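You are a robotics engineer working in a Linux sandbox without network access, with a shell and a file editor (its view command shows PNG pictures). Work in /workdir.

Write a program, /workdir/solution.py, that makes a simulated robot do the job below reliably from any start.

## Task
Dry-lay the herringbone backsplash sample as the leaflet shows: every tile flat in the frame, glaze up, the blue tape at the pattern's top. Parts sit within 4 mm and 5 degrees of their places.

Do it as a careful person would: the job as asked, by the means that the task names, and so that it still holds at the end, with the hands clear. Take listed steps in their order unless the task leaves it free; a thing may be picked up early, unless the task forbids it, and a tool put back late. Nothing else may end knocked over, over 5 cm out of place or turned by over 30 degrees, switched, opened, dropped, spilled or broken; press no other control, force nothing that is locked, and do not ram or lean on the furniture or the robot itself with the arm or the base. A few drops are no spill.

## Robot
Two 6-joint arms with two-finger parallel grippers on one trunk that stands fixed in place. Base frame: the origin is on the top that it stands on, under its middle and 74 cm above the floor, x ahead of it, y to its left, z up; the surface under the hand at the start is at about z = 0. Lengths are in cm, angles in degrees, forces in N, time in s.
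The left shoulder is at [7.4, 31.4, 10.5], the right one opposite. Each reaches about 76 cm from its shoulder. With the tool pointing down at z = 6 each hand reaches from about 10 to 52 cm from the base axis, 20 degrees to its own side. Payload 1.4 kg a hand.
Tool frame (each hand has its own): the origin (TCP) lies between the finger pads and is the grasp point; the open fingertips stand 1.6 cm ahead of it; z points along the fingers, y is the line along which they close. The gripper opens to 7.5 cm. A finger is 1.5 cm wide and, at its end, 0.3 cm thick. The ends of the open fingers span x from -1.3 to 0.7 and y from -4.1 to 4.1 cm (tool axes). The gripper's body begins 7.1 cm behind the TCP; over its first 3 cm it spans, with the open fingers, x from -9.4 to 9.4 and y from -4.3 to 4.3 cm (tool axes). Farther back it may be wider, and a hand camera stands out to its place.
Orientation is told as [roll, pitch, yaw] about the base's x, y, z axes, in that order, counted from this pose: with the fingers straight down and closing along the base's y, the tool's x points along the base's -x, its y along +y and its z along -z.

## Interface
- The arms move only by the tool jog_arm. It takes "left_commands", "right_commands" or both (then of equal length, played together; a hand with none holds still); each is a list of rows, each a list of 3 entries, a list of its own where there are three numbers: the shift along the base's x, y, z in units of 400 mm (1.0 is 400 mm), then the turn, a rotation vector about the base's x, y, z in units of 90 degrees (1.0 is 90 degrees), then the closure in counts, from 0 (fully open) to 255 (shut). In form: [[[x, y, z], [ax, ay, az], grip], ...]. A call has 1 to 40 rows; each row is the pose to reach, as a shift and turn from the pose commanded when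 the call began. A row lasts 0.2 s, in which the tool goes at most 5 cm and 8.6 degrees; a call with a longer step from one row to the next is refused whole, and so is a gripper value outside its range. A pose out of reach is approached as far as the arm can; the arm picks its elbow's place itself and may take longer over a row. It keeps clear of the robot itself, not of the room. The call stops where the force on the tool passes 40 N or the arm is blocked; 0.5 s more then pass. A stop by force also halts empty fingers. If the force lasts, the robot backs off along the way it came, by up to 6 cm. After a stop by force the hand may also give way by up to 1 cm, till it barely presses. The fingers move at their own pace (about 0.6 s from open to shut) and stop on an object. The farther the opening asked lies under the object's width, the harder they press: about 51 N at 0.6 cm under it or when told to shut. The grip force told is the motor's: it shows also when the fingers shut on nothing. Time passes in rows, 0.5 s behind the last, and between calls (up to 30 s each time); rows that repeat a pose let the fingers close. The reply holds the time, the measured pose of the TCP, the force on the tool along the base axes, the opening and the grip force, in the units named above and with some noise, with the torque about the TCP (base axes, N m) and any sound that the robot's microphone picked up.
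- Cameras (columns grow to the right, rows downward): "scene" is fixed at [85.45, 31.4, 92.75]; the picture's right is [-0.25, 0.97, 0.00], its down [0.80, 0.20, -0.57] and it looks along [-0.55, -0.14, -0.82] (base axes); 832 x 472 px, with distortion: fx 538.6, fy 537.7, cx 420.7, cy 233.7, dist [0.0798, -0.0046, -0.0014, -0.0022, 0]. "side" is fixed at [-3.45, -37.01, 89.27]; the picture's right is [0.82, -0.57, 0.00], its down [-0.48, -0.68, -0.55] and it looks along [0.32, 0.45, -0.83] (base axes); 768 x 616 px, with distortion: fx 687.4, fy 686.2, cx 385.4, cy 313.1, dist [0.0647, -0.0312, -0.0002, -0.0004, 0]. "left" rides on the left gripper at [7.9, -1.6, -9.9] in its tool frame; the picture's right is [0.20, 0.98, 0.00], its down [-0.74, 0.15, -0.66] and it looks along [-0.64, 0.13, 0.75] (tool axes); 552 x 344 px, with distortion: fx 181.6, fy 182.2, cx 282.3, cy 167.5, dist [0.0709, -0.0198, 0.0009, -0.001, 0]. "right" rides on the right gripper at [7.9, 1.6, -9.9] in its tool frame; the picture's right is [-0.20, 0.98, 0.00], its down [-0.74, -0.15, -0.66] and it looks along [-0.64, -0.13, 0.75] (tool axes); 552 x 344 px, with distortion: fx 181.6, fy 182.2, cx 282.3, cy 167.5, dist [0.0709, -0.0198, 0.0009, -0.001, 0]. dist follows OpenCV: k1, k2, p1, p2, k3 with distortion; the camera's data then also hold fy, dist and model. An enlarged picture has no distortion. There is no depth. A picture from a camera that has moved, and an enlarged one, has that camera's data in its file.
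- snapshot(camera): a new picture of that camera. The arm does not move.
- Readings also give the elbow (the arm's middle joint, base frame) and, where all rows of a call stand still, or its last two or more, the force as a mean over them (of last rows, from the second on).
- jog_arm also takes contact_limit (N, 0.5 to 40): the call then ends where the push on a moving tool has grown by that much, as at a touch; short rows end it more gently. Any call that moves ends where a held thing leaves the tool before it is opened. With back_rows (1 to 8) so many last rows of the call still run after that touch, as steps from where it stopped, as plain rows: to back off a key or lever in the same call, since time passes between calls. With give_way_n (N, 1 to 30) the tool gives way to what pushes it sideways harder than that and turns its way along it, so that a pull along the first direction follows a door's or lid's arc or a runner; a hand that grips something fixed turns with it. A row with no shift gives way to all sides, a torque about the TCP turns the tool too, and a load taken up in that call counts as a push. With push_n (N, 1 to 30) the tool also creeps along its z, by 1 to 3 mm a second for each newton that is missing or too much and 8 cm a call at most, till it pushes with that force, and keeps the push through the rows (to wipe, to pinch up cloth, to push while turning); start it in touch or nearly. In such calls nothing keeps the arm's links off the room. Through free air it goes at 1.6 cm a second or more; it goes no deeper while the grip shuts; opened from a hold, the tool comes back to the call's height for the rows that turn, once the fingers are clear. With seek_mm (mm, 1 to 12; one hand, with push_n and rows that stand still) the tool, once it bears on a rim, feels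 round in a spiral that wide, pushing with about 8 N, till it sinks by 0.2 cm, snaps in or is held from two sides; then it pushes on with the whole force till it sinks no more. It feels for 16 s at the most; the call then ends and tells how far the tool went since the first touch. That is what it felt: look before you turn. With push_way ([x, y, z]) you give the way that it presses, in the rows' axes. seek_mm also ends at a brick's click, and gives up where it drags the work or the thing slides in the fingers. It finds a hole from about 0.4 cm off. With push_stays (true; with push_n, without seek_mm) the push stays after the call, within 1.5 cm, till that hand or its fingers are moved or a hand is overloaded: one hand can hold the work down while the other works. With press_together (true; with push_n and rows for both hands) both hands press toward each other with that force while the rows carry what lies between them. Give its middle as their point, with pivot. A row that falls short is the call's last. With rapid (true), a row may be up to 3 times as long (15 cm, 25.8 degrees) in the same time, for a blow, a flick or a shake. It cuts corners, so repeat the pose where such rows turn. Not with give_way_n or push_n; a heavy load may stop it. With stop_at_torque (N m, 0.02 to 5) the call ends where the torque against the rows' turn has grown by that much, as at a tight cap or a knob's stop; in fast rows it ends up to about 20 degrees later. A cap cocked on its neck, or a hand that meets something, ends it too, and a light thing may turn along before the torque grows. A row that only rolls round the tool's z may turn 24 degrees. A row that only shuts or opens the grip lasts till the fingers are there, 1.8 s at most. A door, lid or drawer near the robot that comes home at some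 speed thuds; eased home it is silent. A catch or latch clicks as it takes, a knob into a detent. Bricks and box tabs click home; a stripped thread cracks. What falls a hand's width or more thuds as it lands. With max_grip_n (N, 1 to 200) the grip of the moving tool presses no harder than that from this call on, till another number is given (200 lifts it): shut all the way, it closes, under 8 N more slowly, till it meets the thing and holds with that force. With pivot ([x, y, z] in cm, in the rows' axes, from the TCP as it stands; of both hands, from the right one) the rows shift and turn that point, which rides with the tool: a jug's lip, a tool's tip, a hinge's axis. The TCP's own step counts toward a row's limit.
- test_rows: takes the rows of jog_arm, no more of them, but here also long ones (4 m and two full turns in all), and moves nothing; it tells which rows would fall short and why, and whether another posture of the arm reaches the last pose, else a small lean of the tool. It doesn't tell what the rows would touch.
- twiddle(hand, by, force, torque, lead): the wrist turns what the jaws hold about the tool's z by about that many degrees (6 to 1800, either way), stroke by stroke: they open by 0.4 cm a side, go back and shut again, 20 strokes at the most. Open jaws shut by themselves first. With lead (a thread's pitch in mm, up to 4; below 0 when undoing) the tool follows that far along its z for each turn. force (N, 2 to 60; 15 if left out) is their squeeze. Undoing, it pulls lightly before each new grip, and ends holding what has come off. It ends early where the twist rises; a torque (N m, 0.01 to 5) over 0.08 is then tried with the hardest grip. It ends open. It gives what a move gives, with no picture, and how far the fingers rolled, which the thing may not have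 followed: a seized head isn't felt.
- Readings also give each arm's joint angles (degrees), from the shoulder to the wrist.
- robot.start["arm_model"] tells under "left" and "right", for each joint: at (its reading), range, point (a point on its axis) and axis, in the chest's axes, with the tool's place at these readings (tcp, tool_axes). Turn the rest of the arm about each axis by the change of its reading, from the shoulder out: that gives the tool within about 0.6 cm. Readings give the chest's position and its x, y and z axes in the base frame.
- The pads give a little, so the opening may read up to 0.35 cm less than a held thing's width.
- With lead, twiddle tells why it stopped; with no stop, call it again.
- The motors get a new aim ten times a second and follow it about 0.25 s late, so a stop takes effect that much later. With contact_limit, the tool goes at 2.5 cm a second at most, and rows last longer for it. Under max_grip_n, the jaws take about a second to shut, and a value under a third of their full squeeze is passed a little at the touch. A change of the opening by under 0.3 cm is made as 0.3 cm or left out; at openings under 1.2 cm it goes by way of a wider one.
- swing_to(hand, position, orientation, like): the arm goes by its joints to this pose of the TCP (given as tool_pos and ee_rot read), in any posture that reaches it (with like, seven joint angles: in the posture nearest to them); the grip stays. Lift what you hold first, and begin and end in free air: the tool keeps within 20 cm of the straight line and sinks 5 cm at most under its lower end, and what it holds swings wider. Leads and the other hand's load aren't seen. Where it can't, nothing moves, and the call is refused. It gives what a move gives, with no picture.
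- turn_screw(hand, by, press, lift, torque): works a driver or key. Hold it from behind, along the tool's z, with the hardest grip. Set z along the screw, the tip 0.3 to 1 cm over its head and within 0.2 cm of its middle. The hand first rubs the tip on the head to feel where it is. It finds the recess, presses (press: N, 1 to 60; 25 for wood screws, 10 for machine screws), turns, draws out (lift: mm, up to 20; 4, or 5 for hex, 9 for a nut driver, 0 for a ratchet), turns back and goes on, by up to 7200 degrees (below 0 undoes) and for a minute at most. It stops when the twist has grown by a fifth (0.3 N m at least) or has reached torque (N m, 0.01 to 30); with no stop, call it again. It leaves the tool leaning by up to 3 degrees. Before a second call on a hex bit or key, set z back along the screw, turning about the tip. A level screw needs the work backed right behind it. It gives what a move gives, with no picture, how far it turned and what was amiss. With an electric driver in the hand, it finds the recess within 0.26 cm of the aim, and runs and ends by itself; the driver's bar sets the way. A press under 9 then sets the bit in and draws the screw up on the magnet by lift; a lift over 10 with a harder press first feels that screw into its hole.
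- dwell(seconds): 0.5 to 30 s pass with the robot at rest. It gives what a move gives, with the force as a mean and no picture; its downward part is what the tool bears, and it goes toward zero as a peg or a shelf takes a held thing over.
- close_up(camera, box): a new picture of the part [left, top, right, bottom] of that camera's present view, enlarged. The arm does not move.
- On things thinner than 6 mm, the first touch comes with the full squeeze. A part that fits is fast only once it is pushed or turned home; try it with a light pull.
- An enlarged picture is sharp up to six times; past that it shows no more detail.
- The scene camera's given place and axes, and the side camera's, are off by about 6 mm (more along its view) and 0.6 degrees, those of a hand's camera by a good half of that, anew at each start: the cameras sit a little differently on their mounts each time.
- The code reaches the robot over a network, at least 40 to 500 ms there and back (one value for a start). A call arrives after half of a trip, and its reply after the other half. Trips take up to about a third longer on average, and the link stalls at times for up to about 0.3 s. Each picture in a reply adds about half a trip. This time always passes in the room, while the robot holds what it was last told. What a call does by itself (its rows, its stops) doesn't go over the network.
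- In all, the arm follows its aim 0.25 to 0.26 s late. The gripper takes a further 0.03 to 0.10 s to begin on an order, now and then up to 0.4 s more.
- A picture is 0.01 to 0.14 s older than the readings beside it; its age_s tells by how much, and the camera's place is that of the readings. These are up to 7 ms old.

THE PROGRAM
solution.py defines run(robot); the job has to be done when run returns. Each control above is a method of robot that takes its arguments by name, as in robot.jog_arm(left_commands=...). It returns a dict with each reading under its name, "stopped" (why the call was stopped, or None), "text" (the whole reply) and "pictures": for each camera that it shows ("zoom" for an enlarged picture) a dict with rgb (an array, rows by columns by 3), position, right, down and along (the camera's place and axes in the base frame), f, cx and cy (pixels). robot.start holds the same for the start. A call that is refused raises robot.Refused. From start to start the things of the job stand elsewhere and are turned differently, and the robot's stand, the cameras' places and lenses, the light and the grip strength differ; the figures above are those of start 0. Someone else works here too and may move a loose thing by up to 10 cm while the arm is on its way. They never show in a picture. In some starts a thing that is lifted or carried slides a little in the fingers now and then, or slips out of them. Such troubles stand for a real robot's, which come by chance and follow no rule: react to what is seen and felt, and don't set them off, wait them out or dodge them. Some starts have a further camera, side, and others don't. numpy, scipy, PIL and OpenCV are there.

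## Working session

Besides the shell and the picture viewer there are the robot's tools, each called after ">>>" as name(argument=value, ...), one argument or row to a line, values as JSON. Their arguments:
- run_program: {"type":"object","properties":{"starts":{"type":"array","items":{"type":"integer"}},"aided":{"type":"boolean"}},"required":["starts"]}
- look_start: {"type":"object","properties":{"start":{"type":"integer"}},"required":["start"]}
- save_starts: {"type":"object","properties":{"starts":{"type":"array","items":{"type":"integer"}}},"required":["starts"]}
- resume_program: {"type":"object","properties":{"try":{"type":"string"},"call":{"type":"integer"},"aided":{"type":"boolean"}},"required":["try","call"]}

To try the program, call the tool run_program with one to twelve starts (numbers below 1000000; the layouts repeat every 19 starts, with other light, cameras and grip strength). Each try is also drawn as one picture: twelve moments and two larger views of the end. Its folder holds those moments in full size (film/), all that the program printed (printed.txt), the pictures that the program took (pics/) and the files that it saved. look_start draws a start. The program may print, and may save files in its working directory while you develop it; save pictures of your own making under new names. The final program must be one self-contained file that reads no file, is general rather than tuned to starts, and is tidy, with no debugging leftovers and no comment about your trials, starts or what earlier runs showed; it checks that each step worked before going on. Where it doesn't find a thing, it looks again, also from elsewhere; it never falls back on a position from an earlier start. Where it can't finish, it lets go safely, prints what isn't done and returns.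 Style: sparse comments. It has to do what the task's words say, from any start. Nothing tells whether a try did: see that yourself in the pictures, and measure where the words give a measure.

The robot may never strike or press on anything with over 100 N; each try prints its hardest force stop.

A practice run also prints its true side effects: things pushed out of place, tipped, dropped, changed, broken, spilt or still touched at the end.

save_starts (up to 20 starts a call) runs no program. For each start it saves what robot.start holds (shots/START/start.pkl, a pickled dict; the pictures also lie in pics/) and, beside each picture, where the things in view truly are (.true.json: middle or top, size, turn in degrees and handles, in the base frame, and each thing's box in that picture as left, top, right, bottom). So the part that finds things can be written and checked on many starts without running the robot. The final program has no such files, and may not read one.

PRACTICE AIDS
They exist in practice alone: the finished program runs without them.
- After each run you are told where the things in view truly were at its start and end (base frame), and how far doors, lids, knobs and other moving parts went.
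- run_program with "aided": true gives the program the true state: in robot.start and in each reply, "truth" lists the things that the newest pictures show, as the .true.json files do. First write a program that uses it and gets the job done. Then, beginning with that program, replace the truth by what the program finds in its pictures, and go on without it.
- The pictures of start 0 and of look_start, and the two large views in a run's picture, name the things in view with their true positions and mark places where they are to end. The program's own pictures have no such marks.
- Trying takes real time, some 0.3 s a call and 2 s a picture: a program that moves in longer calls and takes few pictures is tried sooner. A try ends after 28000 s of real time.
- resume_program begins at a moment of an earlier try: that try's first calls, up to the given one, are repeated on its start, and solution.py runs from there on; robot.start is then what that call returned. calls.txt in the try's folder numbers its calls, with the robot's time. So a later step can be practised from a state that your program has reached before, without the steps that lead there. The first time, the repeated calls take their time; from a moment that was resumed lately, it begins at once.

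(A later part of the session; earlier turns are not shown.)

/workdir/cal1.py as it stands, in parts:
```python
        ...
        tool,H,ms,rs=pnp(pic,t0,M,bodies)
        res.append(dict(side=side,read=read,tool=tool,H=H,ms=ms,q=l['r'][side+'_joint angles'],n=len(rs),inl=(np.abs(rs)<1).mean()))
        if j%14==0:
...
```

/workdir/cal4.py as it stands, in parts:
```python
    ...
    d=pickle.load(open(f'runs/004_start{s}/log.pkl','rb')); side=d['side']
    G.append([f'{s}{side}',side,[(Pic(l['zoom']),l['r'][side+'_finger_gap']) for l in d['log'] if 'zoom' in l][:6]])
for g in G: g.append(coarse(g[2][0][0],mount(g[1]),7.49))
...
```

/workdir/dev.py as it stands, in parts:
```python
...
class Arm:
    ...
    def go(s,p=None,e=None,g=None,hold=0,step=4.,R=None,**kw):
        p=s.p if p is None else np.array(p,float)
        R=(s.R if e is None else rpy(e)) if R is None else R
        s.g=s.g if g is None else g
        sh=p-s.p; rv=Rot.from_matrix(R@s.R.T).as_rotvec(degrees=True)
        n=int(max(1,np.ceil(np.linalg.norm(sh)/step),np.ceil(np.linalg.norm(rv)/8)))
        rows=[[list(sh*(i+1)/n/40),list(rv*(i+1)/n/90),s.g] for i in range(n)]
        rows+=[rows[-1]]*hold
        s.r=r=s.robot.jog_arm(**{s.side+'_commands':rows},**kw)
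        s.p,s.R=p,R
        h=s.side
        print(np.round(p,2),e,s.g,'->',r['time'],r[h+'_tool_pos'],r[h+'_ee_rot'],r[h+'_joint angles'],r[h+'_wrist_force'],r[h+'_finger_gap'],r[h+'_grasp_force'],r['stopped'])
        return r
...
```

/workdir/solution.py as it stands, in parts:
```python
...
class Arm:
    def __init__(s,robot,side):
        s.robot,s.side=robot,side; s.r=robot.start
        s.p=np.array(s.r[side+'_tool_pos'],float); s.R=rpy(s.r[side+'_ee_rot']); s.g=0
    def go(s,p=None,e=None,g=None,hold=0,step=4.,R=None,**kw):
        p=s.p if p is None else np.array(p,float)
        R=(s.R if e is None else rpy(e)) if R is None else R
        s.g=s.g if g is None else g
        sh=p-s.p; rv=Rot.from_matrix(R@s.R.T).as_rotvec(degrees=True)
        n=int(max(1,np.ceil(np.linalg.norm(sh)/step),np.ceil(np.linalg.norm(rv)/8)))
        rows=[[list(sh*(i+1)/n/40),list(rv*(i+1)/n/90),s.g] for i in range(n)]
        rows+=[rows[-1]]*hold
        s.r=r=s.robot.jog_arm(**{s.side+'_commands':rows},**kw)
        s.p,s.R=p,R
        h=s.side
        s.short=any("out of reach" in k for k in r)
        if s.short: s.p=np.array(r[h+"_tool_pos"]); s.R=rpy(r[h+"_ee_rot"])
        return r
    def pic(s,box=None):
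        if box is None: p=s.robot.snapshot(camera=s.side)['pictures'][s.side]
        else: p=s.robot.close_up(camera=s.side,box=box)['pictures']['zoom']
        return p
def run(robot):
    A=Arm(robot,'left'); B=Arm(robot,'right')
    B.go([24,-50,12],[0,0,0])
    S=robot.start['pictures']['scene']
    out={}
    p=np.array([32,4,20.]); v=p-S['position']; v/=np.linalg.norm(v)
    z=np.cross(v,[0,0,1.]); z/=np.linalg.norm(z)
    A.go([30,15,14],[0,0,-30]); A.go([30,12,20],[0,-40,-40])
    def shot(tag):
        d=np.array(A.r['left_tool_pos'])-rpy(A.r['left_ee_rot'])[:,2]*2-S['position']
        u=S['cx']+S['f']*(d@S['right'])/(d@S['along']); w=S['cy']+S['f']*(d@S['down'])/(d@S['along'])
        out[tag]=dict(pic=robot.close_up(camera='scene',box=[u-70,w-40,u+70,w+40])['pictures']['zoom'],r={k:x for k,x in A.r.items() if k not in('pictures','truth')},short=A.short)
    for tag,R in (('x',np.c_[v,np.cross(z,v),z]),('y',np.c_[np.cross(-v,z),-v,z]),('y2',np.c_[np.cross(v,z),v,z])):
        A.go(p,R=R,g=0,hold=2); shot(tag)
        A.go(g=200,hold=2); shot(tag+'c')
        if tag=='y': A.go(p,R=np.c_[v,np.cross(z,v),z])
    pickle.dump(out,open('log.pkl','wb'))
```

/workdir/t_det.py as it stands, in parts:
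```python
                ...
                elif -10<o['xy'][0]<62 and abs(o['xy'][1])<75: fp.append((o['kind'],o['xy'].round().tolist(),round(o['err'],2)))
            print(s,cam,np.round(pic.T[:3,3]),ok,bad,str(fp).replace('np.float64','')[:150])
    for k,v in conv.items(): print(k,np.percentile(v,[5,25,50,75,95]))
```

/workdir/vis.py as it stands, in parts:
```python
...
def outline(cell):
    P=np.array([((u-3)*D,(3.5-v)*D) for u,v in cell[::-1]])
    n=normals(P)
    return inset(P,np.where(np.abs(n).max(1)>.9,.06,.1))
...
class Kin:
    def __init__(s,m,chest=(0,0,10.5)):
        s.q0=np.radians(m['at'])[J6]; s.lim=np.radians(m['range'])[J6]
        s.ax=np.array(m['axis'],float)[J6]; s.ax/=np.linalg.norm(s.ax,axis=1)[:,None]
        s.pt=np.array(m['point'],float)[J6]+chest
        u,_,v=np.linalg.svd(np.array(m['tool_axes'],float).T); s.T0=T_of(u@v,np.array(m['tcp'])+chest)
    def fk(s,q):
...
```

```bash
cd /workdir
cat > main.py <<'E'
"""Dry-lays the herringbone sample.

The hand cameras survey the bench and calibrate the arms on what they see. Each
tile is pinched by its upper half, steered over its place by sight, sunk between
its neighbours and let go. Lengths are in cm, poses are 4 x 4 matrices.
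"""
import itertools

import cv2
import numpy as np
from scipy.ndimage import gaussian_filter1d
from scipy.optimize import linear_sum_assignment
from scipy.spatial.transform import Rotation

DEG = np.pi / 180
THICK = 1.0
ON_TABLE, ON_BOARD, RIM = 1.0, 1.9, 3.18
LAID = 0.0
OUTER, INNER = (12.52, 14.22), (10.71, 12.45)
TIP = 1.6
PINCH, DEEP = 0.45, 0.7
CARRY, HIGH = 8.0, 12.5
WHOLE, NEAR, FINGERS = (0, 0, 1, 1), (.15, 0, .87, .72), (.32, .17, .72, .57)

# The leaflet's order; corners in half tile diagonals, right and down from the taped side.
PATTERN = [
    ("teal top right corner", [(5.5, 0), (6, 0), (6, 1.5), (5.5, 2), (4.5, 1)]),
    ("teal top left corner", [(0, 0), (1.5, 0), (0, 1.5)]),
    ("white top triangle", [(3.5, 0), (5.5, 0), (4.5, 1)]),
    ("teal upper right", [(6, 1.5), (6, 3.5), (5.5, 4), (4.5, 3)]),
    ("teal upper left", [(1.5, 0), (2.5, 1), (0, 3.5), (0, 1.5)]),
    ("white top", [(1.5, 0), (3.5, 0), (5.5, 2), (4.5, 3)]),
    ("teal lower right", [(6, 3.5), (6, 5.5), (5.5, 6), (4.5, 5)]),
    ("teal middle left", [(1.5, 2), (2.5, 3), (0, 5.5), (0, 3.5)]),
    ("white upper whole", [(2.5, 1), (5.5, 4), (4.5, 5), (1.5, 2)]),
    ("white bottom", [(2.5, 5), (4.5, 7), (2.5, 7), (1.5, 6)]),
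    ("teal lower left", [(1.5, 4), (2.5, 5), (0.5, 7), (0, 7), (0, 5.5)]),
    ("white lower whole", [(2.5, 3), (5.5, 6), (4.5, 7), (1.5, 4)]),
    ("teal bottom triangle", [(1.5, 6), (2.5, 7), (0.5, 7)]),
    ("teal bottom right corner", [(6, 5.5), (6, 7), (4.5, 7)]),
]
CONTRAST = {"teal": (-.7, .7, 0), "white": (0, 0, .8), "tape": (-.7, 0, .7),
            "rim": (.8, .4, 0), "finger": (-.4, -.4, -.1)}


class Trouble(Exception):
    pass


def note(*what):
    pass


# Geometry

def pose(R=np.eye(3), p=(0, 0, 0)):
    T = np.eye(4)
    T[:3, :3], T[:3, 3] = R, p
    return T


def turn(v):
    return cv2.Rodrigues(np.asarray(v, float))[0]


def planar(x, y, z, yaw=0.):
    return pose(turn([0, 0, yaw]), (x, y, z))


def inv(T):
    return pose(T[:3, :3].T, -T[:3, :3].T @ T[:3, 3])


def apply(T, P):
    return np.asarray(P, float) @ T[:3, :3].T + T[:3, 3]


def nudge(T, x):
    return pose(turn(x[3:]) @ T[:3, :3], T[:3, 3] + x[:3])


def diff(A, B):
    return np.r_[A[:3, 3] - B[:3, 3], Rotation.from_matrix(A[:3, :3] @ B[:3, :3].T).as_rotvec()]


def raised(T, by):
    return pose(T[:3, :3], T[:3, 3] + [0, 0, by])


def yaw_of(T):
    return np.arctan2(T[1, 0], T[0, 0])


def levelled(T, z):
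    return planar(T[0, 3], T[1, 3], z, yaw_of(T))


def rigid(axes, p):
    u, _, v = np.linalg.svd(np.array(axes, float).T)
    return pose(u @ v, p)


def wrap(a):
    return (a + np.pi) % (2 * np.pi) - np.pi


def norm(v):
    return np.linalg.norm(v, axis=-1)


def cross(a, b):
    return a[..., [1, 2, 0]] * b[..., [2, 0, 1]] - a[..., [2, 0, 1]] * b[..., [1, 2, 0]]


def inward(P):
    e = np.roll(P, -1, 0) - P
    return np.c_[-e[:, 1], e[:, 0]] / norm(e)[:, None]


def area_centre(P):
    Q = np.roll(P, -1, 0)
    c = P[:, 0] * Q[:, 1] - P[:, 1] * Q[:, 0]
    return abs(c.sum()) / 2, c @ (P + Q) / (3 * c.sum())


def outside(outline, points):
    """How far points lie outside a convex outline; below zero inside it."""
    n = inward(outline[:, :2])
    return ((outline[:, :2] * n).sum(1) - points[..., :2] @ n.T).max(-1)


def edge(a, b, into, contrast, step=.3, spare=.3):
    """Samples of an edge, as rows of point, inward way, tangent and colour weights."""
    a, b = np.array(a, float), np.array(b, float)
    length = norm(b - a)
    at = np.linspace(spare, length - spare, max(3, int(length / step)))[:, None]
    rest = np.r_[into, (b - a) / length, CONTRAST[contrast]]
    return np.c_[a + at * (b - a) / length, np.tile(rest, (len(at), 1))]


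DOWN = pose(np.diag([-1., 1, -1]))
HALF_TURN = planar(0, 0, 0, np.pi)
COMPASS = np.c_[np.cos(np.arange(120) * 3 * DEG), np.sin(np.arange(120) * 3 * DEG)]


# The things of the job

class Shape:
    """A tile's glazed face about its centre, and where the fingers go."""

    def __init__(self, colour, outline):
        self.colour = colour
        self.outline = P = np.c_[outline, np.zeros(len(outline))]
        self.solid = np.r_[P, P - [0, 0, THICK]]
        self.area = area_centre(outline)[0]
        Q, n = np.roll(P, -1, 0), np.c_[inward(outline), np.zeros(len(P))]
        self.edges = np.concatenate([edge(a, b, m, colour) for a, b, m in zip(P, Q, n)])
        reach = (outline @ COMPASS.T).max(0)
        self.reach = np.array([np.roll(reach, i) for i in range(len(reach))])
        self.turns = [pose(), HALF_TURN] if np.allclose(reach, self.reach[60], atol=.05) else [pose()]
        sides = np.argsort(norm(Q - P))
        across = [i for i in sides if (n @ n[i]).min() < -.99 and np.ptp(P @ n[i]) < 5]
        i = across[0] if across else sides[-1]
        along = np.array([n[i, 1], -n[i, 0], 0])
        self.width = np.ptp(P @ n[i])
        middle = n[i] * (P[i] @ n[i] + self.width / 2)
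        middle += along * np.clip(0, P[i] @ along + .8, Q[i] @ along - .8)
        self.pinch = pose(np.c_[-along, n[i], [0, 0, -1]], middle)

    def grasps(self, depth):
        G = raised(self.pinch, TIP - depth)
        return [G, G @ HALF_TURN]


class Place:
    """A tile's place in the frame's axes."""

    def __init__(self, name, corners, shapes):
        unit = 5 / np.sqrt(2)
        P = np.array([((u - 3) * unit, (3.5 - v) * unit) for u, v in corners[::-1]])
        n = inward(P)
        lines = (n * P).sum(1) + np.where(np.abs(n).max(1) > .9, .06, .1)
        P = np.array([np.linalg.solve(n[[i - 1, i]], lines[[i - 1, i]]) for i in range(len(P))])
        centre = area_centre(P)[1]
        self.name, self.tile = name, None
        new = Shape(name.split()[0], P - centre)
        for shape, i in itertools.product(shapes + [new], (0, 60)):
            if shape.colour == new.colour and np.allclose(shape.reach[i], new.reach[0], atol=.03):
                self.shape, self.T = shape, planar(*centre, LAID, i * 3 * DEG)
                break
        if self.shape is new:
            shapes.append(new)


class Body:
    """Something seen by its edges, tied to an expected pose with some slack."""

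    def __init__(self, T, edges=None):
        self.edges = edges
        self.expect(T, 3, 3, 30, 30)

    def expect(self, T, xy, z, tilt, yaw):
        self.anchor, self.slack = T, np.array([xy, xy, z, tilt * DEG, tilt * DEG, yaw * DEG])
        self.T = T


class Tile(Body):
    def __init__(self, shape, T):
        super().__init__(T, shape.edges)
        self.shape = shape

    def corners(self):
        return apply(self.T, self.shape.outline)

    def level(self):
        """The height at which the tile lies flat, or None."""
        z = self.corners()[:, 2]
        return next((h for h in (ON_BOARD, ON_TABLE, RIM + LAID) if np.abs(z - h).max() < .25), None)


def frame_edges():
    (ox, oy), (ix, iy) = OUTER, INNER
    E = [edge((-10, 14.18, .11), (10, 14.18, .11), (0, -1, 0), "tape", .4),
         edge((-10, 12.55, .11), (10, 12.55, .11), (0, 1, 0), "tape", .4),
         edge((-ox, -oy, 0), (ox, -oy, 0), (0, 1, 0), "rim", .4),
         edge((-ix, -iy, 0), (ix, -iy, 0), (0, -1, 0), "rim", .4)]
    for s in (-1, 1):
        E += [edge((s * ox, -oy, 0), (s * ox, oy, 0), (-s, 0, 0), "rim", .4),
              edge((s * ix, -iy, 0), (s * ix, iy, 0), (s, 0, 0), "rim", .4),
              edge((s * 10.04, iy, .05), (s * 10.04, oy, .05), (-s, 0, 0), "tape")]
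    return np.concatenate(E)


def rectangle(x, y):
    return np.array([(-x, -y, 0), (x, -y, 0), (x, y, 0), (-x, y, 0)], float)


def finger_edges(gap, camera_y):
    E = []
    for s in (-1, 1):
        y = s * gap / 2
        E += [edge((.6, y + s * .303, 1.3), (.65, y + s * .677, -.9), (0, -s, 0), "finger", .15, 0),
              edge((.5, y + s * .08, 1.55), (.5, y + s * .2, 1.55), (0, 0, -1), "finger", .025, 0)]
        if s * (y - camera_y) > 1:
            E.append(edge((-.96, y, .9), (-2.84, y, -1.6), (1, 0, 0), "finger", .2, 0))
    return np.concatenate(E)


def hand_solids(gap):
    solids = [list(itertools.product((-6, 0), (-6, 6), (-6.2, -9)))]
    for s in (-1, 1):
        tip, waist, root = ([(x, s * (gap / 2 + y), z) for x in xs for y in (0, thick)]
                            for z, xs, thick in ((1.6, (-.55, .7), .3), (-1.6, (-2.9, .7), .8),
                                                 (-6, (-4.5, 1.3), 2.5)))
        solids += [tip + waist, waist + root]
    return [np.array(P, float) for P in solids]


# Seeing

class View:
    """A picture from a hand's camera, which is at T."""

    def __init__(self, arm, picture):
        self.arm, self.rgb = arm, picture["rgb"].astype(np.float32)
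        linear = (self.rgb / 255) ** 2.2
        self.linear = linear * np.float32(60 / np.median(linear[:len(linear) // 2, :, 1]))
        self.size = np.array(self.rgb.shape[1::-1])
        self.f, self.centre = picture["f"], np.array([picture["cx"], picture["cy"]]) - .6
        told = rigid([picture[k] for k in ("right", "down", "along")], picture["position"])
        self.q, self.play, self.gap = arm.joints(told @ inv(arm.told_mount)), arm.play, arm.gap
        self.T = arm.camera(self.q, self.play)
        self.slack = 1
        self.hand = self.cover(inv(arm.mount), hand_solids(arm.gap), .02)
        self.found = None

    def project(self, P):
        return P[..., :2] / np.maximum(P[..., 2:], .1) * self.f + self.centre

    def pixels(self, points):
        return self.project(apply(inv(self.T), points))

    def on_plane(self, uv, z):
        rays = np.c_[(uv - self.centre) / self.f, np.ones(len(uv))] @ self.T[:3, :3].T
        return self.T[:3, 3] + rays * (z - self.T[2, 3]) / np.minimum(rays[:, 2:], -.05)

    def cover(self, T, solids, margin):
        """Mask of convex solids that T takes to the camera's axes."""
        mask = np.zeros(self.rgb.shape[:2], np.uint8)
        for P in solids:
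            hull = cv2.convexHull(self.project(apply(T, P)).astype(np.int32))
            cv2.fillConvexPoly(mask, hull, 1)
            cv2.polylines(mask, [hull], True, 1, int(2 * margin * self.f))
        return mask

    def shows(self, uv, hidden, border=5):
        u, v = np.clip(uv, 0, self.size - 1).astype(int).T
        return (uv >= border).all(1) & (uv < self.size - border).all(1) & (hidden[v, u] == 0)

    def blobs(self):
        """Whole, convex patches of glaze colour."""
        if self.found is None:
            r, g, b = cv2.split(cv2.GaussianBlur(self.rgb, (0, 0), .7))
            teal = np.where(b - g < .6 * (g - r) + 6, (g - r) / (g + r + 30), 0)
            white = np.where(np.abs(r - b) < .3 * g, b, 0)
            found = list(self.patches("teal", teal, g - r, (.03, .06, .1, .15, .2)))
            found += self.patches("white", white, b, (70, 85, 100, 115, 135, 155, 180, 205, 230))
            self.found = []
            for blob in sorted(found, key=lambda blob: -blob.sharpness):
                if all(norm(blob.middle - other.middle) > 2 for other in self.found):
                    self.found.append(blob)
        return self.found

    def patches(self, colour, strength, shade, levels):
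        slope = np.hypot(*np.gradient(shade))
        for level in levels:
            mask = ((strength > level) & (self.hand == 0)).astype(np.uint8)
            for contour in cv2.findContours(mask, cv2.RETR_EXTERNAL, cv2.CHAIN_APPROX_NONE)[0]:
                area = cv2.contourArea(contour)
                if area < 30 or area < .85 * cv2.contourArea(cv2.convexHull(contour)):
                    continue
                rim = contour[:, 0]
                grown = (rim[:, None] + [(1, 0), (-1, 0), (0, 1), (0, -1)]).reshape(-1, 2)
                if self.shows(grown, self.hand, 0).all():
                    hull = cv2.convexHull(((grown + np.repeat(rim, 4, 0)) / 2).astype(np.float32))
                    blob = Blob(self, colour, hull[:, 0].astype(float), np.percentile(slope[rim[:, 1], rim[:, 0]], 30))
                    if 4 < blob.area < 100 and blob.range < 42 and blob.sharpness > 3.5:
                        yield blob


class Blob:
    def __init__(self, view, colour, hull, sharpness):
        self.view, self.colour, self.hull, self.sharpness = view, colour, hull, sharpness
        self.area, self.middle = area_centre(view.on_plane(hull, ON_BOARD))
        self.pixel = view.pixels(self.middle[None])
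        self.range = norm(self.middle - view.T[:3, 3])

    def miss(self, T):
        return norm(self.view.on_plane(self.pixel, T[2, 3])[0] - T[:3, 3])


class Marks:
    """Points of a body, each of which should fall on a line in a view."""

    def __init__(self, view, body, points, pixels, normals, noise, looked=0):
        self.view, self.body, self.points, self.pixels = view, body, points, pixels
        self.normals, self.noise, self.looked = normals, noise, looked

    def errors(self):
        seen = self.view.pixels(apply(self.body.T, self.points))
        return ((seen - self.pixels) * self.normals).sum(1)

    def slopes(self):
        """The errors' change as the body, then the camera, shifts and turns."""
        C, n = self.view.T, self.normals
        world = apply(self.body.T, self.points)
        P = apply(inv(C), world)
        g = np.c_[n, -(n * P[:, :2]).sum(1) / P[:, 2]] * self.view.f / P[:, 2:] @ C[:3, :3].T
        return np.hstack([g, cross(world - self.body.T[:3, 3], g), -g, cross(g, world - C[:3, 3])])


def centre_marks(blob, body):
    return Marks(blob.view, body, np.zeros((2, 3)), blob.pixel, np.eye(2), 1.)


def hull_marks(blob, tile):
    ways = COMPASS[::5]
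    corners = (blob.view.pixels(tile.corners()) @ ways.T).argmax(0)
    return Marks(blob.view, tile, tile.shape.outline[corners], blob.hull[(blob.hull @ ways.T).argmax(0)], ways, 4.)


def edge_marks(view, body, reach, hidden=None, edges=None):
    """Looks for the body's edges within reach (cm) of where they are expected."""
    E = body.edges if edges is None else edges
    T = inv(view.T) @ body.T
    P = apply(T, E[:, :3])
    uv = view.project(P)
    keep = (P[:, 2] > 3) & (norm(P) < 38) & view.shows(uv, view.hand if hidden is None else hidden)
    if keep.sum() < 5:
        return []
    E, P, uv = E[keep], P[keep], uv[keep]
    along = view.project(apply(T, E[:, :3] + .01 * E[:, 6:9])) - uv
    along /= norm(along)[:, None]
    n = along[:, ::-1] * [-1, 1]
    n *= np.sign(((view.project(apply(T, E[:, :3] + .01 * E[:, 3:6])) - uv) * n).sum(1))[:, None]
    reach = max(2., reach * view.f / np.median(P[:, 2]))
    s = np.arange(-reach - 3, reach + 3.01, .5)
    profile = 0
    for k in (-1.5, -.5, .5, 1.5):
        grid = ((uv + k * along)[:, None] + s[:, None] * n[:, None]).astype(np.float32)
        profile += cv2.remap(view.linear, grid, None, cv2.INTER_LINEAR, borderMode=cv2.BORDER_REPLICATE)
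    rise = gaussian_filter1d((profile * E[:, None, 9:]).sum(2) / 2, 1.4, order=1, mode="nearest")
    score = np.zeros_like(rise)
    mid = rise[:, 6:-6]
    score[:, 6:-6] = mid * (mid >= rise[:, 5:-7]) * (mid > rise[:, 7:-5])
    score *= np.exp(-.35 * (s / reach) ** 2)
    i, j = np.arange(len(E)), np.clip(score.argmax(1), 1, len(s) - 2)
    a, b, c = rise[i, j - 1], rise[i, j], rise[i, j + 1]
    offset = s[j] + .25 * (a - c) / np.minimum(a - 2 * b + c, -1e-6) + .12
    good = score[i, j] > 2
    # An edge whose side face shows is less sure, as glaze runs a little down it.
    eye = inv(T)[:3, 3] - E[:, :3]
    noise = 1 + np.clip(-(eye * E[:, 3:6]).sum(1) / norm(eye), 0, 1) * 1.5
    return [Marks(view, body, E[good, :3], (uv + offset[:, None] * n)[good], n[good], noise[good], len(E))]


def agreement(marks, body=None):
    """The share of the edge points looked for that were found in place."""
    marks = [m for m in marks if body in (None, m.body)]
    return sum((np.abs(m.errors()) < m.noise).sum() for m in marks) / max(10, sum(m.looked for m in marks))


def adjust(marks, bodies=(), views=(), arms=(), steps=2, outlier=.6):
    """Robust least squares over the poses of bodies and views and the arms' faults."""
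    at, size = {}, 0
    for item in (*bodies, *views, *arms):
        at[item] = np.arange(size, size + (len(item.faults) if item in arms else 6))
        size = at[item][-1] + 1
    ties = [(view, view.arm.sureness(view.q) / view.slack ** 2,
             view.arm.leverage(view.q, view.play) if arms else None) for view in views]
    idle = np.arange(size, size + 6)
    for _ in range(steps):
        H, b = np.zeros((size + 6, size + 6)), np.zeros(size + 6)

        def add(index, J, weighted, r):
            H[np.ix_(index, index)] += weighted @ J
            b[index] -= weighted @ r

        for m in marks:
            r, J = m.errors(), m.slopes()
            w = 1 / (m.noise ** 2 + (r / outlier) ** 2)
            add(np.r_[at.get(m.body, idle), at.get(m.view, idle)], J, J.T * w, r)
        for body in bodies:
            add(at[body], np.eye(6), np.diag(body.slack ** -2.), diff(body.T, body.anchor))
        for view, W, lever in ties:
            index, J = at[view], np.eye(6)
            if arms:
                index, J = np.r_[index, at[view.arm]], np.c_[J, -lever]
            add(index, J, J.T @ W, diff(view.T, view.arm.camera(view.q, view.play)))
        for arm in arms:
            add(at[arm], np.eye(len(arm.faults)), np.diag(arm.SPREAD ** -2.), arm.faults)
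        x = np.linalg.solve(H[:size, :size], b[:size])
        for item in (*bodies, *views):
            item.T = nudge(item.T, x[at[item]])
        for arm in arms:
            arm.faults = arm.faults + x[at[arm]]


def fit_edges(views, bodies, reaches, free=False, arms=()):
    for reach in reaches:
        marks = [m for view in views for body in bodies for m in edge_marks(view, body, reach)]
        adjust(marks, bodies, views if free else (), arms, outlier=max(.6, 5 * reach))
    return marks


def settle(tile, views, free=False):
    """Fits a loose tile, as lying flat where it nearly does."""
    tile.expect(tile.T, 1, .5, 10, 10)
    marks = fit_edges(views, [tile], (.4, .2, .1), free)
    if tile.level():
        tile.expect(levelled(tile.T, tile.level()), 1, .03, .15, 10)
        marks = fit_edges(views, [tile], (.15, .1), free)
    return agreement(marks)


def gather(views, radius, known=()):
    """Groups the views' blobs by the spot that they show."""
    spots = [Body(spot.T) for spot in known]
    for spot, old in zip(spots, known):
        spot.colour, spot.blobs = old.colour, []
    for blob in sorted((blob for view in views for blob in view.blobs()), key=lambda blob: blob.range):
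        near = [(blob.miss(spot.T), i) for i, spot in enumerate(spots)
                if spot.colour == blob.colour and all(b.view is not blob.view for b in spot.blobs)]
        if near and min(near)[0] < radius:
            spots[min(near)[1]].blobs.append(blob)
        else:
            spots.append(Body(pose(p=blob.view.on_plane(blob.pixel, ON_BOARD)[0])))
            spots[-1].colour, spots[-1].blobs = blob.colour, [blob]
    return [spot for spot in spots if spot.blobs]


def match(shape, blobs, z):
    """The shape's best pose for these blobs, and how far (cm) their outlines miss it."""
    steep = max(blobs, key=lambda blob: (blob.view.T[2, 3] - z) / blob.range)
    P = steep.view.on_plane(steep.hull, z)
    middle = area_centre(P)[1]
    misfit = np.sqrt(((shape.reach - ((P - middle)[:, :2] @ COMPASS.T).max(0)) ** 2).mean(1))
    dips = np.nonzero((misfit <= np.roll(misfit, 1)) & (misfit < np.roll(misfit, -1)))[0]
    best = (9., None)
    for i in sorted(dips, key=lambda i: misfit[i])[:3]:
        if misfit[i] < min(1.2, misfit.min() + .25):
            tile = Tile(shape, planar(*middle, i * 3 * DEG))
            tile.expect(tile.T, 3, .7, 15, 30)
            for _ in range(5):
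                marks = [hull_marks(blob, tile) for blob in blobs]
                adjust(marks, [tile], steps=1, outlier=1)
            misses = [np.sqrt((m.errors() ** 2).mean()) * b.range / b.view.f for m, b in zip(marks, blobs)]
            if .2 < tile.T[2, 3] < 5 and tile.T[2, 2] > .7:
                best = min(best, (np.median(misses), tile), key=lambda found: found[0])
    return best


def identify(spots, shapes):
    """One tile or None for each of the shapes."""
    fits = {}
    for spot, shape in itertools.product(spots, set(shapes)):
        blobs = spot.blobs[:5]
        if spot.colour == shape.colour and .55 < np.median([b.area for b in blobs]) / shape.area < 1.6:
            miss, tile = match(shape, blobs, spot.T[2, 3])
            if miss < .4:
                share = settle(tile, [blob.view for blob in blobs])
                fits[spot, shape] = (miss + .3 * (1 - share) + .15 / len(blobs), tile)
    costs = [[fits.get((spot, shape), (9,))[0] for spot in spots] + [.6] * len(shapes) for shape in shapes]
    return [fits[spots[j], shapes[i]][1] if j < len(spots) else None
            for i, j in zip(*linear_sum_assignment(costs))]


def find_frame(views):
    """Finds the blue tape in a plan view, then the rim on one side of it."""
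    cell = .3
    x, y = np.meshgrid(np.arange(0, 70, cell), np.arange(-70, 70, cell), indexing="ij")
    grid = np.c_[x.ravel(), y.ravel(), np.full(x.size, RIM)]
    votes, total = np.zeros(x.size), np.full(x.size, .3)
    for view in views:
        uv = view.pixels(grid)
        seen = np.nonzero(view.shows(uv, view.hand) & (norm(grid - view.T[:3, 3]) < 42))[0]
        r, g, b = view.rgb[tuple(uv[seen, ::-1].round().astype(int).T)].T
        votes[seen] += (b - g > .3 * (b - r)) & (b - r > .15 * (b + r + 30))
        total[seen] += 1
    blue = (votes / total > .4).reshape(x.shape).astype(np.uint8)
    blue = cv2.morphologyEx(blue, cv2.MORPH_CLOSE, np.ones((7, 7)))
    best = (.45, None)
    for contour in cv2.findContours(blue, cv2.RETR_EXTERNAL, cv2.CHAIN_APPROX_SIMPLE)[0]:
        box = cv2.boxPoints(cv2.minAreaRect(contour))[:, ::-1] * cell + [0, -70]
        short, long = sorted([box[1] - box[0], box[2] - box[1]], key=norm)
        if 16 < norm(long) < 24 and norm(short) < 4:
            for way in (long, -long):
                T = planar(*box.mean(0), RIM, np.arctan2(way[1], way[0])) @ planar(0, -13.35, 0)
                frame = Body(T, frame_edges())
                frame.expect(T, 2, .01, .01, 5)
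                share = agreement(fit_edges(views, [frame], (1, .6, .4, .2)))
                best = max(best, (share, frame), key=lambda found: found[0])
    return best[1]


# Moving

class Arm:
    """An arm and a model of how its true pose differs from its readings."""

    JOINTS = [0, 1, 3, 4, 5, 6]
    # Joint zeros, sag, play, the stand's shift and tilt, the camera's seat.
    SPREAD = np.r_[np.array([1, 1, 1, 3, 2, 4, 1, 1, 1, 1.5, .05, .05]) * DEG,
                   1, .5, .5, np.array([1, 1, .5]) * DEG, .35, .35, .35, np.full(3, .4 * DEG)]

    def __init__(self, robot, side):
        self.robot, self.side, self.out = robot, side, 1 if side == "left" else -1
        start = robot.start
        model, chest = start["arm_model"][side], np.array([0, 0, start["chest position"][2]])
        self.zero, self.limits = (np.radians(model[k])[self.JOINTS] for k in ("at", "range"))
        axes = np.array(model["axis"], float)[self.JOINTS]
        self.axes, self.points = axes / norm(axes)[:, None], np.array(model["point"])[self.JOINTS] + chest
        self.home, self.foot = rigid(model["tool_axes"], model["tcp"] + chest), self.points[0, :2]
        self.size = np.tile(start["pictures"][side]["rgb"].shape[1::-1], 2)
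        s = self.out
        self.told_mount = rigid([(.2028 * s, .9792, 0), (-.7388, .1531 * s, -.6564), (-.6427, .1332 * s, .7544)],
                                (7.9, -1.65 * s, -9.95))
        self.mount = self.told_mount
        self.faults, self.play = np.zeros(len(self.SPREAD)), np.zeros(6)
        self.q = np.radians(start[side + "_joint angles"])[self.JOINTS]
        self.closure, self.obstacles = 0, None
        self.take(start)

    def take(self, reply):
        R = Rotation.from_euler("xyz", reply[self.side + "_ee_rot"], degrees=True).as_matrix()
        self.read = pose(R, reply[self.side + "_tool_pos"]) @ DOWN
        before, self.q = self.q, np.radians(reply[self.side + "_joint angles"])[self.JOINTS]
        self.q = self.joints(self.read)
        self.play = np.clip(self.play + (self.q - before) / (.15 * DEG), -1, 1)
        self.gap, self.squeeze = reply[self.side + "_finger_gap"], reply[self.side + "_grasp_force"]
        self.stopped = reply["stopped"]

    def chain(self, q):
        G, axes, points = np.eye(4), [], []
        for axis, point, angle in zip(self.axes, self.points, q - self.zero):
            axes.append(G[:3, :3] @ axis)
            points.append(apply(G, point))
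            R = turn(axis * angle)
            G = G @ pose(R, point - R @ point)
        return G @ self.home, np.array(axes), np.array(points)

    def jacobian(self, q, offset=np.eye(4)):
        T, axes, points = self.chain(q)
        return T, np.vstack([cross(axes, (T @ offset)[:3, 3] - points).T, axes.T])

    def joints(self, read):
        q = self.q
        for _ in range(3):
            T, J = self.jacobian(q)
            q = q + np.linalg.solve(J, diff(read, T))
        return q

    def camera(self, q, play, faults=None):
        x = self.faults if faults is None else faults
        T, axes, points = self.chain(q)
        hand = (T[:3, 3] + points[4]) / 2
        loads = cross(np.array([points[2], hand, hand, hand]) - points[[1, 1, 2, 3]], np.array([0, 0, -1 / 30]))
        sag = (loads * axes[[1, 1, 2, 3]]).sum(1) * x[6:10]
        q = q + x[:6] + [(x[10] - .1 * DEG) * play[0], sag[0] + sag[1], sag[2], sag[3], x[11] * play[4], 0]
        return pose(turn(x[15:18]), x[12:15]) @ self.chain(q)[0] @ self.told_mount @ pose(turn(x[21:]), x[18:21])

    def leverage(self, q, play):
        T = self.camera(q, play)
        return np.array([diff(self.camera(q, play, self.faults + step), T) / 1e-4
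                         for step in np.eye(len(self.faults)) * 1e-4]).T

    def sureness(self, q):
        J = self.jacobian(q, self.told_mount)[1] * .06 * DEG
        return np.linalg.inv(J @ J.T + np.diag([.02] * 3 + [.03 * DEG] * 3) ** 2)

    def tool(self, q=None):
        return self.camera(self.q if q is None else q, self.play) @ inv(self.mount)

    def solve(self, T):
        """The joint readings that put the fingers at T, or None out of reach."""
        wrist = apply(T, (-4.5, 0, -16.6))[:2] - self.foot
        bearing = np.arctan2(wrist[1], wrist[0])
        q = np.array([-bearing, .6, 1.4, 1.1, np.pi / 2, wrap(yaw_of(T @ DOWN) - bearing)])
        for _ in range(15):
            step = np.linalg.solve(self.jacobian(q)[1], diff(T, self.tool(q)))
            q = q + step / max(1, np.abs(step).max() / .5)
            if np.abs(step).max() < 3e-4:
                return q
        return None

    def can(self, T, margin=4):
        q = self.solve(T)
        return (q is not None and (np.abs(q - self.limits.mean(1)) < np.ptp(self.limits, axis=1) / 2 - margin * DEG).all()
                and self.clear(T))

    def clear(self, T):
        return self.obstacles is None or self.obstacles(T)

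    def at(self, bearing, radius, heading, z=HIGH):
        """A pose with the fingers down; angles count outward, heading from the bearing."""
        a = bearing * self.out * DEG
        return planar(*self.foot + radius * np.array([np.cos(a), np.sin(a)]), z, a + heading * self.out * DEG) @ DOWN

    def play_rows(self, reads, **options):
        """Runs through poses, given as readings; False where the call was stopped."""
        for first in range(0, len(reads), 20):
            steps = [diff(T, self.read) for T in reads[first:first + 20]]
            rows = [[(s[:3] / 40).tolist(), (s[3:] / (90 * DEG)).tolist(), self.closure] for s in steps]
            self.take(self.robot.jog_arm(**{self.side + "_commands": rows}, **options))
            if self.stopped:
                return False
            if first + 20 < len(reads):
                self.read = reads[first + 19]
        return True

    def line(self, start, end, stride):
        d = diff(end, start)
        n = int(max(norm(d[:3]) / stride, norm(d[3:]) / (7.5 * DEG))) + 1
        return [nudge(start, d * (i + 1) / n) for i in range(n)]

    def move(self, T, within=None, stride=2., **options):
        """Goes straight to T, and again while it is not within that many cm."""
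        q = self.solve(T)
        if q is None:
            raise Trouble("a pose is out of reach")
        goal = self.chain(q)[0]
        for _ in range(4):
            if not self.play_rows(self.line(self.read, goal, stride) + [goal], **options):
                return False
            miss = diff(goal, self.read)
            if within is None or norm(miss[:3]) + 5 * norm(miss[3:]) < within:
                break
        return True

    def sweep(self, a, b):
        """Joint readings from a to b, with the fingers' height changing evenly."""
        za, zb = self.chain(a)[0][2, 3], self.chain(b)[0][2, 3]
        path = []
        for k in np.linspace(0, 1, int(np.abs(b - a).max() / (12 * DEG)) + 3)[1:]:
            q = a + k * (b - a)
            T, J = self.jacobian(q)
            path.append(q + np.linalg.solve(J, [0, 0, za + k * (zb - za) - T[2, 3], 0, 0, 0]))
        return path

    def travel(self, T, height=CARRY):
        """Goes up, over and down to T, drawing the hand in where something is in the way."""
        now = self.tool()
        up, over = (self.solve(raised(P, max(0, height - P[2, 3]))) for P in (now, T))
        end = self.solve(T)
        if up is None or over is None or end is None:
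            raise Trouble("a pose is out of reach")
        routes = [[up, over]]
        for radius in (32, 24):
            drawn = [self.solve(self.at(-q[0] * self.out / DEG, radius, np.clip(q[5] * self.out / DEG, -60, 60), height))
                     for q in (up, over)]
            routes += [[up, drawn[0], over], [up, drawn[1], over], [up, *drawn, over]]
        for route in routes:
            path = [q for a, b in zip(route, route[1:]) for q in self.sweep(a, b)]
            if all(self.clear(self.tool(q)) for q in path[:-1]):
                break
        reads = [self.read]
        for q in [up, up] + path + [over, end, end]:
            reads += self.line(reads[-1], self.chain(q)[0], 4)
        return self.play_rows(reads[1:])

    def open(self, gap):
        self.closure = int(np.clip(round(255 * (1 - gap / 7.5)), 0, 255))
        return self.play_rows([self.read] * 2)

    def look(self, box=NEAR):
        reply = self.robot.close_up(camera=self.side, box=[int(v) for v in self.size * box])
        return View(self, reply["pictures"]["zoom"])

    def find_fingers(self, views):
        """Fits the camera's seat to the fingers' outlines."""
        hand = Body(inv(self.told_mount))
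        edges = [finger_edges(view.gap, self.told_mount[1, 3]) for view in views]
        shades = [cv2.GaussianBlur(view.rgb.sum(2), (0, 0), 1.5) for view in views]

        def contrast(T):
            total = 0
            for view, E, shade in zip(views, edges, shades):
                inner, outer = (np.clip(view.project(apply(T, E[:, :3] + k * E[:, 3:6])), 0, view.size - 1)
                                .round().astype(int) for k in (.12, -.12))
                total += np.clip(shade[outer[:, 1], outer[:, 0]] - shade[inner[:, 1], inner[:, 0]], -70, 70).sum()
            return total

        span = np.arange(-1.2, 1.21, .12)
        hand.expect(max((nudge(hand.T, np.r_[d, 0, 0, 0]) for d in itertools.product(span, span, (-.6, 0, .6))),
                        key=contrast), 1, 1, .2, .2)
        for view in views:
            view.T = pose()
        for reach in (.2, .1, .06):
            marks = [m for view, E in zip(views, edges) for m in edge_marks(view, hand, reach, 0 * view.hand, E)]
            adjust(marks, [hand])
        self.mount = inv(hand.T)
        note("fingers", self.side, diff(self.mount, self.told_mount), agreement(marks))
        return agreement(marks) > .6


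# The job

class Job:
    # Bearing, radius and heading of the hand for the survey.
    ROUND = [(50, 26, 0), (75, 24, 35), (60, 24, 95), (40, 34, 10), (35, 32, -45), (10, 24, 10), (0, 31, -30),
             (-15, 20, 35), (-35, 30, 25), (-45, 38, -5), (-50, 28, -45), (-45, 26, -95), (-20, 22, -15)]

    def __init__(self, robot):
        self.robot = robot
        self.arms = [Arm(robot, side) for side in ("left", "right")]
        shapes = []
        self.places = [Place(name, corners, shapes) for name, corners in PATTERN]
        self.frame, self.loose, self.busy = None, [], None

    def park(self, arm):
        arm.travel(arm.at(50, 26, 0), HIGH)

    def use(self, arm):
        for other in self.arms:
            if other is not arm and self.busy is not arm:
                self.park(other)
        self.busy = arm

    def tour(self, arm, stops):
        self.use(arm)
        views = []
        for i, stop in enumerate(stops):
            arm.travel(arm.at(*stop, HIGH - 3 * (i % 2)))
            views.append(arm.look(WHOLE))
        return views

    def calibrate(self, arm):
        self.use(arm)
        views = []
        for stop in self.ROUND[:4]:
            arm.travel(arm.at(*stop))
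            for gap in (7.5, 3.6):
                arm.open(gap)
                views.append(arm.look(FINGERS))
            if arm.find_fingers(views):
                return arm.open(1)
        raise Trouble(f"the {arm.side} camera doesn't show its fingers")

    def survey(self):
        views = []
        for arm in self.arms:
            self.calibrate(arm)
            views += self.tour(arm, self.ROUND)
        spots = []
        for radius, outlier in ((4, 8), (3.5, 4), (2.5, 2), (2, 1)):
            spots = gather(views, radius)
            spots = [spot for spot in spots if len(spot.blobs) > 1]
            for spot in spots:
                spot.expect(pose(p=[*spot.T[:2, 3], ON_BOARD]), 10, .3, 1, 1)
            adjust([centre_marks(b, spot) for spot in spots for b in spot.blobs], spots, views, self.arms, 3, outlier)
            note("spots", len(spots), [len(s.blobs) for s in spots])
        shapes = [place.shape for place in self.places]
        self.frame = find_frame(views)
        if self.frame is None:
            raise Trouble("the frame was not found")
        for _ in range(2):
            spots = gather(views, 2, spots)
            self.loose = [tile for tile in identify(spots, shapes) if tile]
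            marks = fit_edges(views, [self.frame] + self.loose, (.4, .25, .15), True, self.arms)
            note("survey", len(self.loose), [round(agreement(marks, b), 2) for b in [self.frame] + self.loose])
        note("state", self)


def run(robot):
    job = Job(robot)
    job.survey()
E
cat > devhook.py <<'E'


# ---- dev only
import pickle as _pk, time as _tm, traceback as _tb
_LOG = []
np.set_printoptions(precision=2, suppress=True, linewidth=200)
class _Rec:
    def __init__(s, robot):
        s.robot, s.start, s.Refused, s.calls = robot, robot.start, robot.Refused, []
    def __getattr__(s, name):
        def call(**kw):
            r = getattr(s.robot, name)(**kw)
            k = dict(r)
            k["pictures"] = {c: {a: b for a, b in p.items() if a != "rgb"} for c, p in r.get("pictures", {}).items()}
            s.calls.append((name, kw, k))
            return r
        return call
def note(*what):
    if what[0] == "state":
        j = what[1]
        _DUMP.append(dict(n=len(_REC[0].calls), frame=j.frame.T, loose=[(t.shape.colour, round(t.shape.area, 1), t.T, t.shape.outline) for t in j.loose],
                          arms=[(a.faults, a.mount) for a in j.arms]))
        return
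    _LOG.append(f"{len(_REC[0].calls)} " + " ".join(str(round(float(w), 2)) if isinstance(w, (float, np.floating)) else str(w).replace("np.float64", "") for w in what))
_DUMP, _REC = [], [None]
_run = run
def run(robot):
    _REC[0] = rec = _Rec(robot); t0 = _tm.process_time()
    try:
        _run(rec)
    except Exception:
        _LOG.append(_tb.format_exc()); print(_tb.format_exc()[-400:])
    finally:
        _LOG.append(f"cpu {_tm.process_time()-t0:.0f}")
        if not hasattr(robot, "replay"):
            _pk.dump(dict(start={k: v for k, v in robot.start.items()}, calls=rec.calls, dump=_DUMP), open("rec.pkl", "wb"))
            open("log.txt", "w").write("\n".join(_LOG) + "\n")
E
cat > build.sh <<'E'
cd /workdir; cat main.py devhook.py $1 > solution.py; python -c "import solution"
E
cat > replay.py <<'E'
import pickle,glob,sys,cv2,numpy as np
class End(BaseException): pass
class Replay:
    replay=True
    class Refused(Exception): pass
    def __init__(s,d,stop=None):
        r=pickle.load(open(d+'/rec.pkl','rb')); s.start,s.calls,s.i,s.k,s.stop=r['start'],r['calls'],0,0,stop
        s.files=sorted(glob.glob(d+'/pics/*_zoom.png'),key=lambda f:int(f.split('/')[-1].split('_')[0]))
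    def __getattr__(s,name):
        def call(**kw):
            if s.i>=len(s.calls) or s.i==s.stop: raise End()
            n,k,r=s.calls[s.i]
            if n!=name:
                if name=='close_up':
                    s.i+=1; return call(**kw)
                return dict(s.last)
            s.i+=1; r=dict(r)
            if n=='close_up':
                r['pictures']={'zoom':dict(r['pictures']['zoom'],rgb=cv2.imread(s.files[s.k])[...,::-1])}; s.k+=1
            elif n=='jog_arm': s.last=r
            return r
        return call
def load():
    import types; m=types.ModuleType('m'); exec(compile(open('/workdir/main.py').read()+open('/workdir/devhook.py').read(),'/workdir/main.py','exec'),m.__dict__); return m
if __name__=='__main__':
    m=load()
    try: m.run(Replay(sys.argv[1],int(sys.argv[2]) if len(sys.argv)>2 else None))
    except End: pass
    print('\n'.join(m._LOG))
E
sh build.sh; python - <<'E'
import pickle,time
from solution import *
class R: start=pickle.load(open('/workdir/shots/0/start.pkl','rb'))
j=Job(R)
for p in j.places: print(p.name,round(p.shape.area,1),round(p.shape.width,2),p.shape.pinch[:2,3],len(p.shape.turns),id(p.shape)%10000,round(yaw_of(p.T),2))
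for a in j.arms:
    t=time.time()
    for i,s in enumerate(j.ROUND): 
        T=a.at(*s,HIGH-3*(i%2)); print(a.side,s,T[:3,3],np.degrees(a.solve(T)),a.can(T))
    print(time.time()-t)
E
```

```text
teal top right corner 21.8 4.8 [-0.34 -0.77] 1 7280 0.0
teal top left corner 12.7 3.57 [-0.42  0.42] 1 5904 0.0
white top triangle 11.1 3.33 [-0.   -0.56] 1 6544 0.0
teal upper right 23.1 4.8 [-0.42 -0.98] 1 6976 0.0
teal upper left 47.1 4.8 [-0.14  0.14] 1 7584 0.0
white top 59.1 4.8 [0.11 0.11] 1 1408 0.0
teal lower right 23.1 4.8 [-0.42 -0.98] 1 6976 0.0
teal middle left 47.1 4.8 [-0.14  0.14] 1 7584 0.0
white upper whole 71.0 4.8 [0. 0.] 2 5664 0.0
white bottom 35.1 4.8 [-0.19 -0.19] 1 6432 0.0
teal lower left 45.8 4.8 [-0.1  0.1] 1 4672 0.0
white lower whole 71.0 4.8 [0. 0.] 2 5664 0.0
teal bottom triangle 11.1 3.33 [0.   0.56] 1 816 0.0
teal bottom right corner 12.7 3.57 [-0.42  0.42] 1 5904 3.14
left (50, 26, 0) [22.71 49.92 12.5 ] [-50.     6.92  97.24  75.83  90.     0.  ] True
left (75, 24, 35) [12.21 53.18  9.5 ] [-80.22   1.57 109.84  68.58  90.    29.77] True
left (60, 24, 95) [18.   50.78 12.5 ] [-70.52  -6.97 111.12  75.84  90.    84.47] True
left (40, 34, 10) [32.05 51.85  9.5 ] [-41.14  24.95  80.87  74.18  90.     8.86] True
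left (35, 32, -45) [32.21 48.35 12.5 ] [-29.93  17.73  84.01  78.25  90.   -39.93] True
left (10, 24, 10) [29.64 34.17  9.5 ] [-11.54   2.92 108.43  68.64  90.     8.45] True
left (0, 31, -30) [37.  30.  12.5] [  3.62  16.89  85.12  77.98  90.   -26.38] True
left (-15, 20, 35) [25.32 24.82  9.5 ] [  8.9   -7.14 118.1   69.03  90.    28.89] True
left (-35, 30, 25) [30.57 12.79 12.5 ] [31.87 14.98 87.58 77.43 90.   21.87] True
left (-45, 38, -5) [32.87  3.13  9.5 ] [45.52 35.16 65.31 79.53 90.   -4.48] True
left (-50, 28, -45) [24.    8.55 12.5 ] [ 55.72   8.81  95.08  76.11  90.   -39.28] True
left (-45, 26, -95) [24.38 11.62  9.5 ] [ 54.72  -2.19 113.58  68.61  90.   -85.28] True
left (-20, 22, -15) [26.67 22.48 12.5 ] [ 22.49  -2.04 106.6   75.43  90.   -12.51] True
0.05063772201538086
right (50, 26, 0) [ 22.71 -49.92  12.5 ] [-50.     6.91  97.27  75.82  90.    -0.01] TrueAttributeError: 'NoneType' object has no attribute 'degrees'

The above exception was the direct cause of the following exception:

Traceback (most recent call last):
  File "<stdin>", line 9, in <module>
TypeError: loop of ufunc does not support argument 0 of type NoneType which has no callable degrees method
```

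```bash
cd /workdir && python - <<'E'
import pickle
d=pickle.load(open('/workdir/shots/0/start.pkl','rb')); print(d['arm_model']['right'])
s=open('main.py').read()
s=s.replace("q = np.array([-bearing, .6, 1.4, 1.1, np.pi / 2, wrap(yaw_of(T @ DOWN) - bearing)])","q = np.array([-bearing * self.out, .6, 1.4, 1.1, np.pi / 2, wrap(yaw_of(T @ DOWN) - bearing) * self.out])")
s=s.replace("self.at(-q[0] * self.out / DEG, radius, np.clip(q[5] * self.out / DEG, -60, 60), height)","self.at(-q[0] / DEG, radius, np.clip(q[5] / DEG, -60, 60), height)")
open('main.py','w').write(s)
E
sh build.sh; python - <<'E'
import pickle,time
from solution import *
class R: start=pickle.load(open('/workdir/shots/0/start.pkl','rb'))
j=Job(R)
for a in j.arms[1:]:
    for i,s in enumerate(j.ROUND[:4]): 
        T=a.at(*s,HIGH-3*(i%2)); print(a.side,s,T[:3,3],np.degrees(a.solve(T)),a.can(T))
E
```

```text
{'at': [0.23, 24.96, 0.0, 72.75, 82.04, 89.83, 0.39], 'range': [[-148.0, 173.0], [-88.0, 118.0], [0.0, 0.0], [2.0, 175.0], [-88.0, 88.0], [2.0, 178.0], [-118.0, 118.0]], 'point': [[6.0, -30.0, -4.09], [8.0, -29.99, 0.0], [8.0, -29.99, 0.0], [19.14, -29.94, 23.94], [44.22, -29.84, 26.6], [48.21, -29.83, 19.21], [44.27, -29.83, 15.67]], 'axis': [[0.0, 0.0, 1.0], [-0.004, 1.0, 0.0], [0.0, 0.0, 0.0], [-0.004, 1.0, 0.0], [-0.004, 1.0, 0.0], [-1.0, -0.004, -0.0044], [0.0044, 0.003, -1.0]], 'slides': [False, False, False, False, False, False, False], 'tcp': [39.93, -29.78, 2.55], 'tool_axes': [[-1.0, 0.0028, -0.0043], [0.0028, 1.0, 0.003], [0.0044, 0.003, -1.0]]}
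right (50, 26, 0) [ 22.71 -49.92  12.5 ] [-50.     6.91  97.27  75.82  90.    -0.01] True
right (75, 24, 35) [ 12.21 -53.18   9.5 ] [-80.22   1.57 109.86  68.57  90.    29.77] True
right (60, 24, 95) [ 18.   -50.78  12.5 ] [-70.51  -6.96 111.13  75.83  90.    84.48] True
right (40, 34, 10) [ 32.05 -51.85   9.5 ] [-41.14  24.94  80.9   74.16  90.     8.85] True
```

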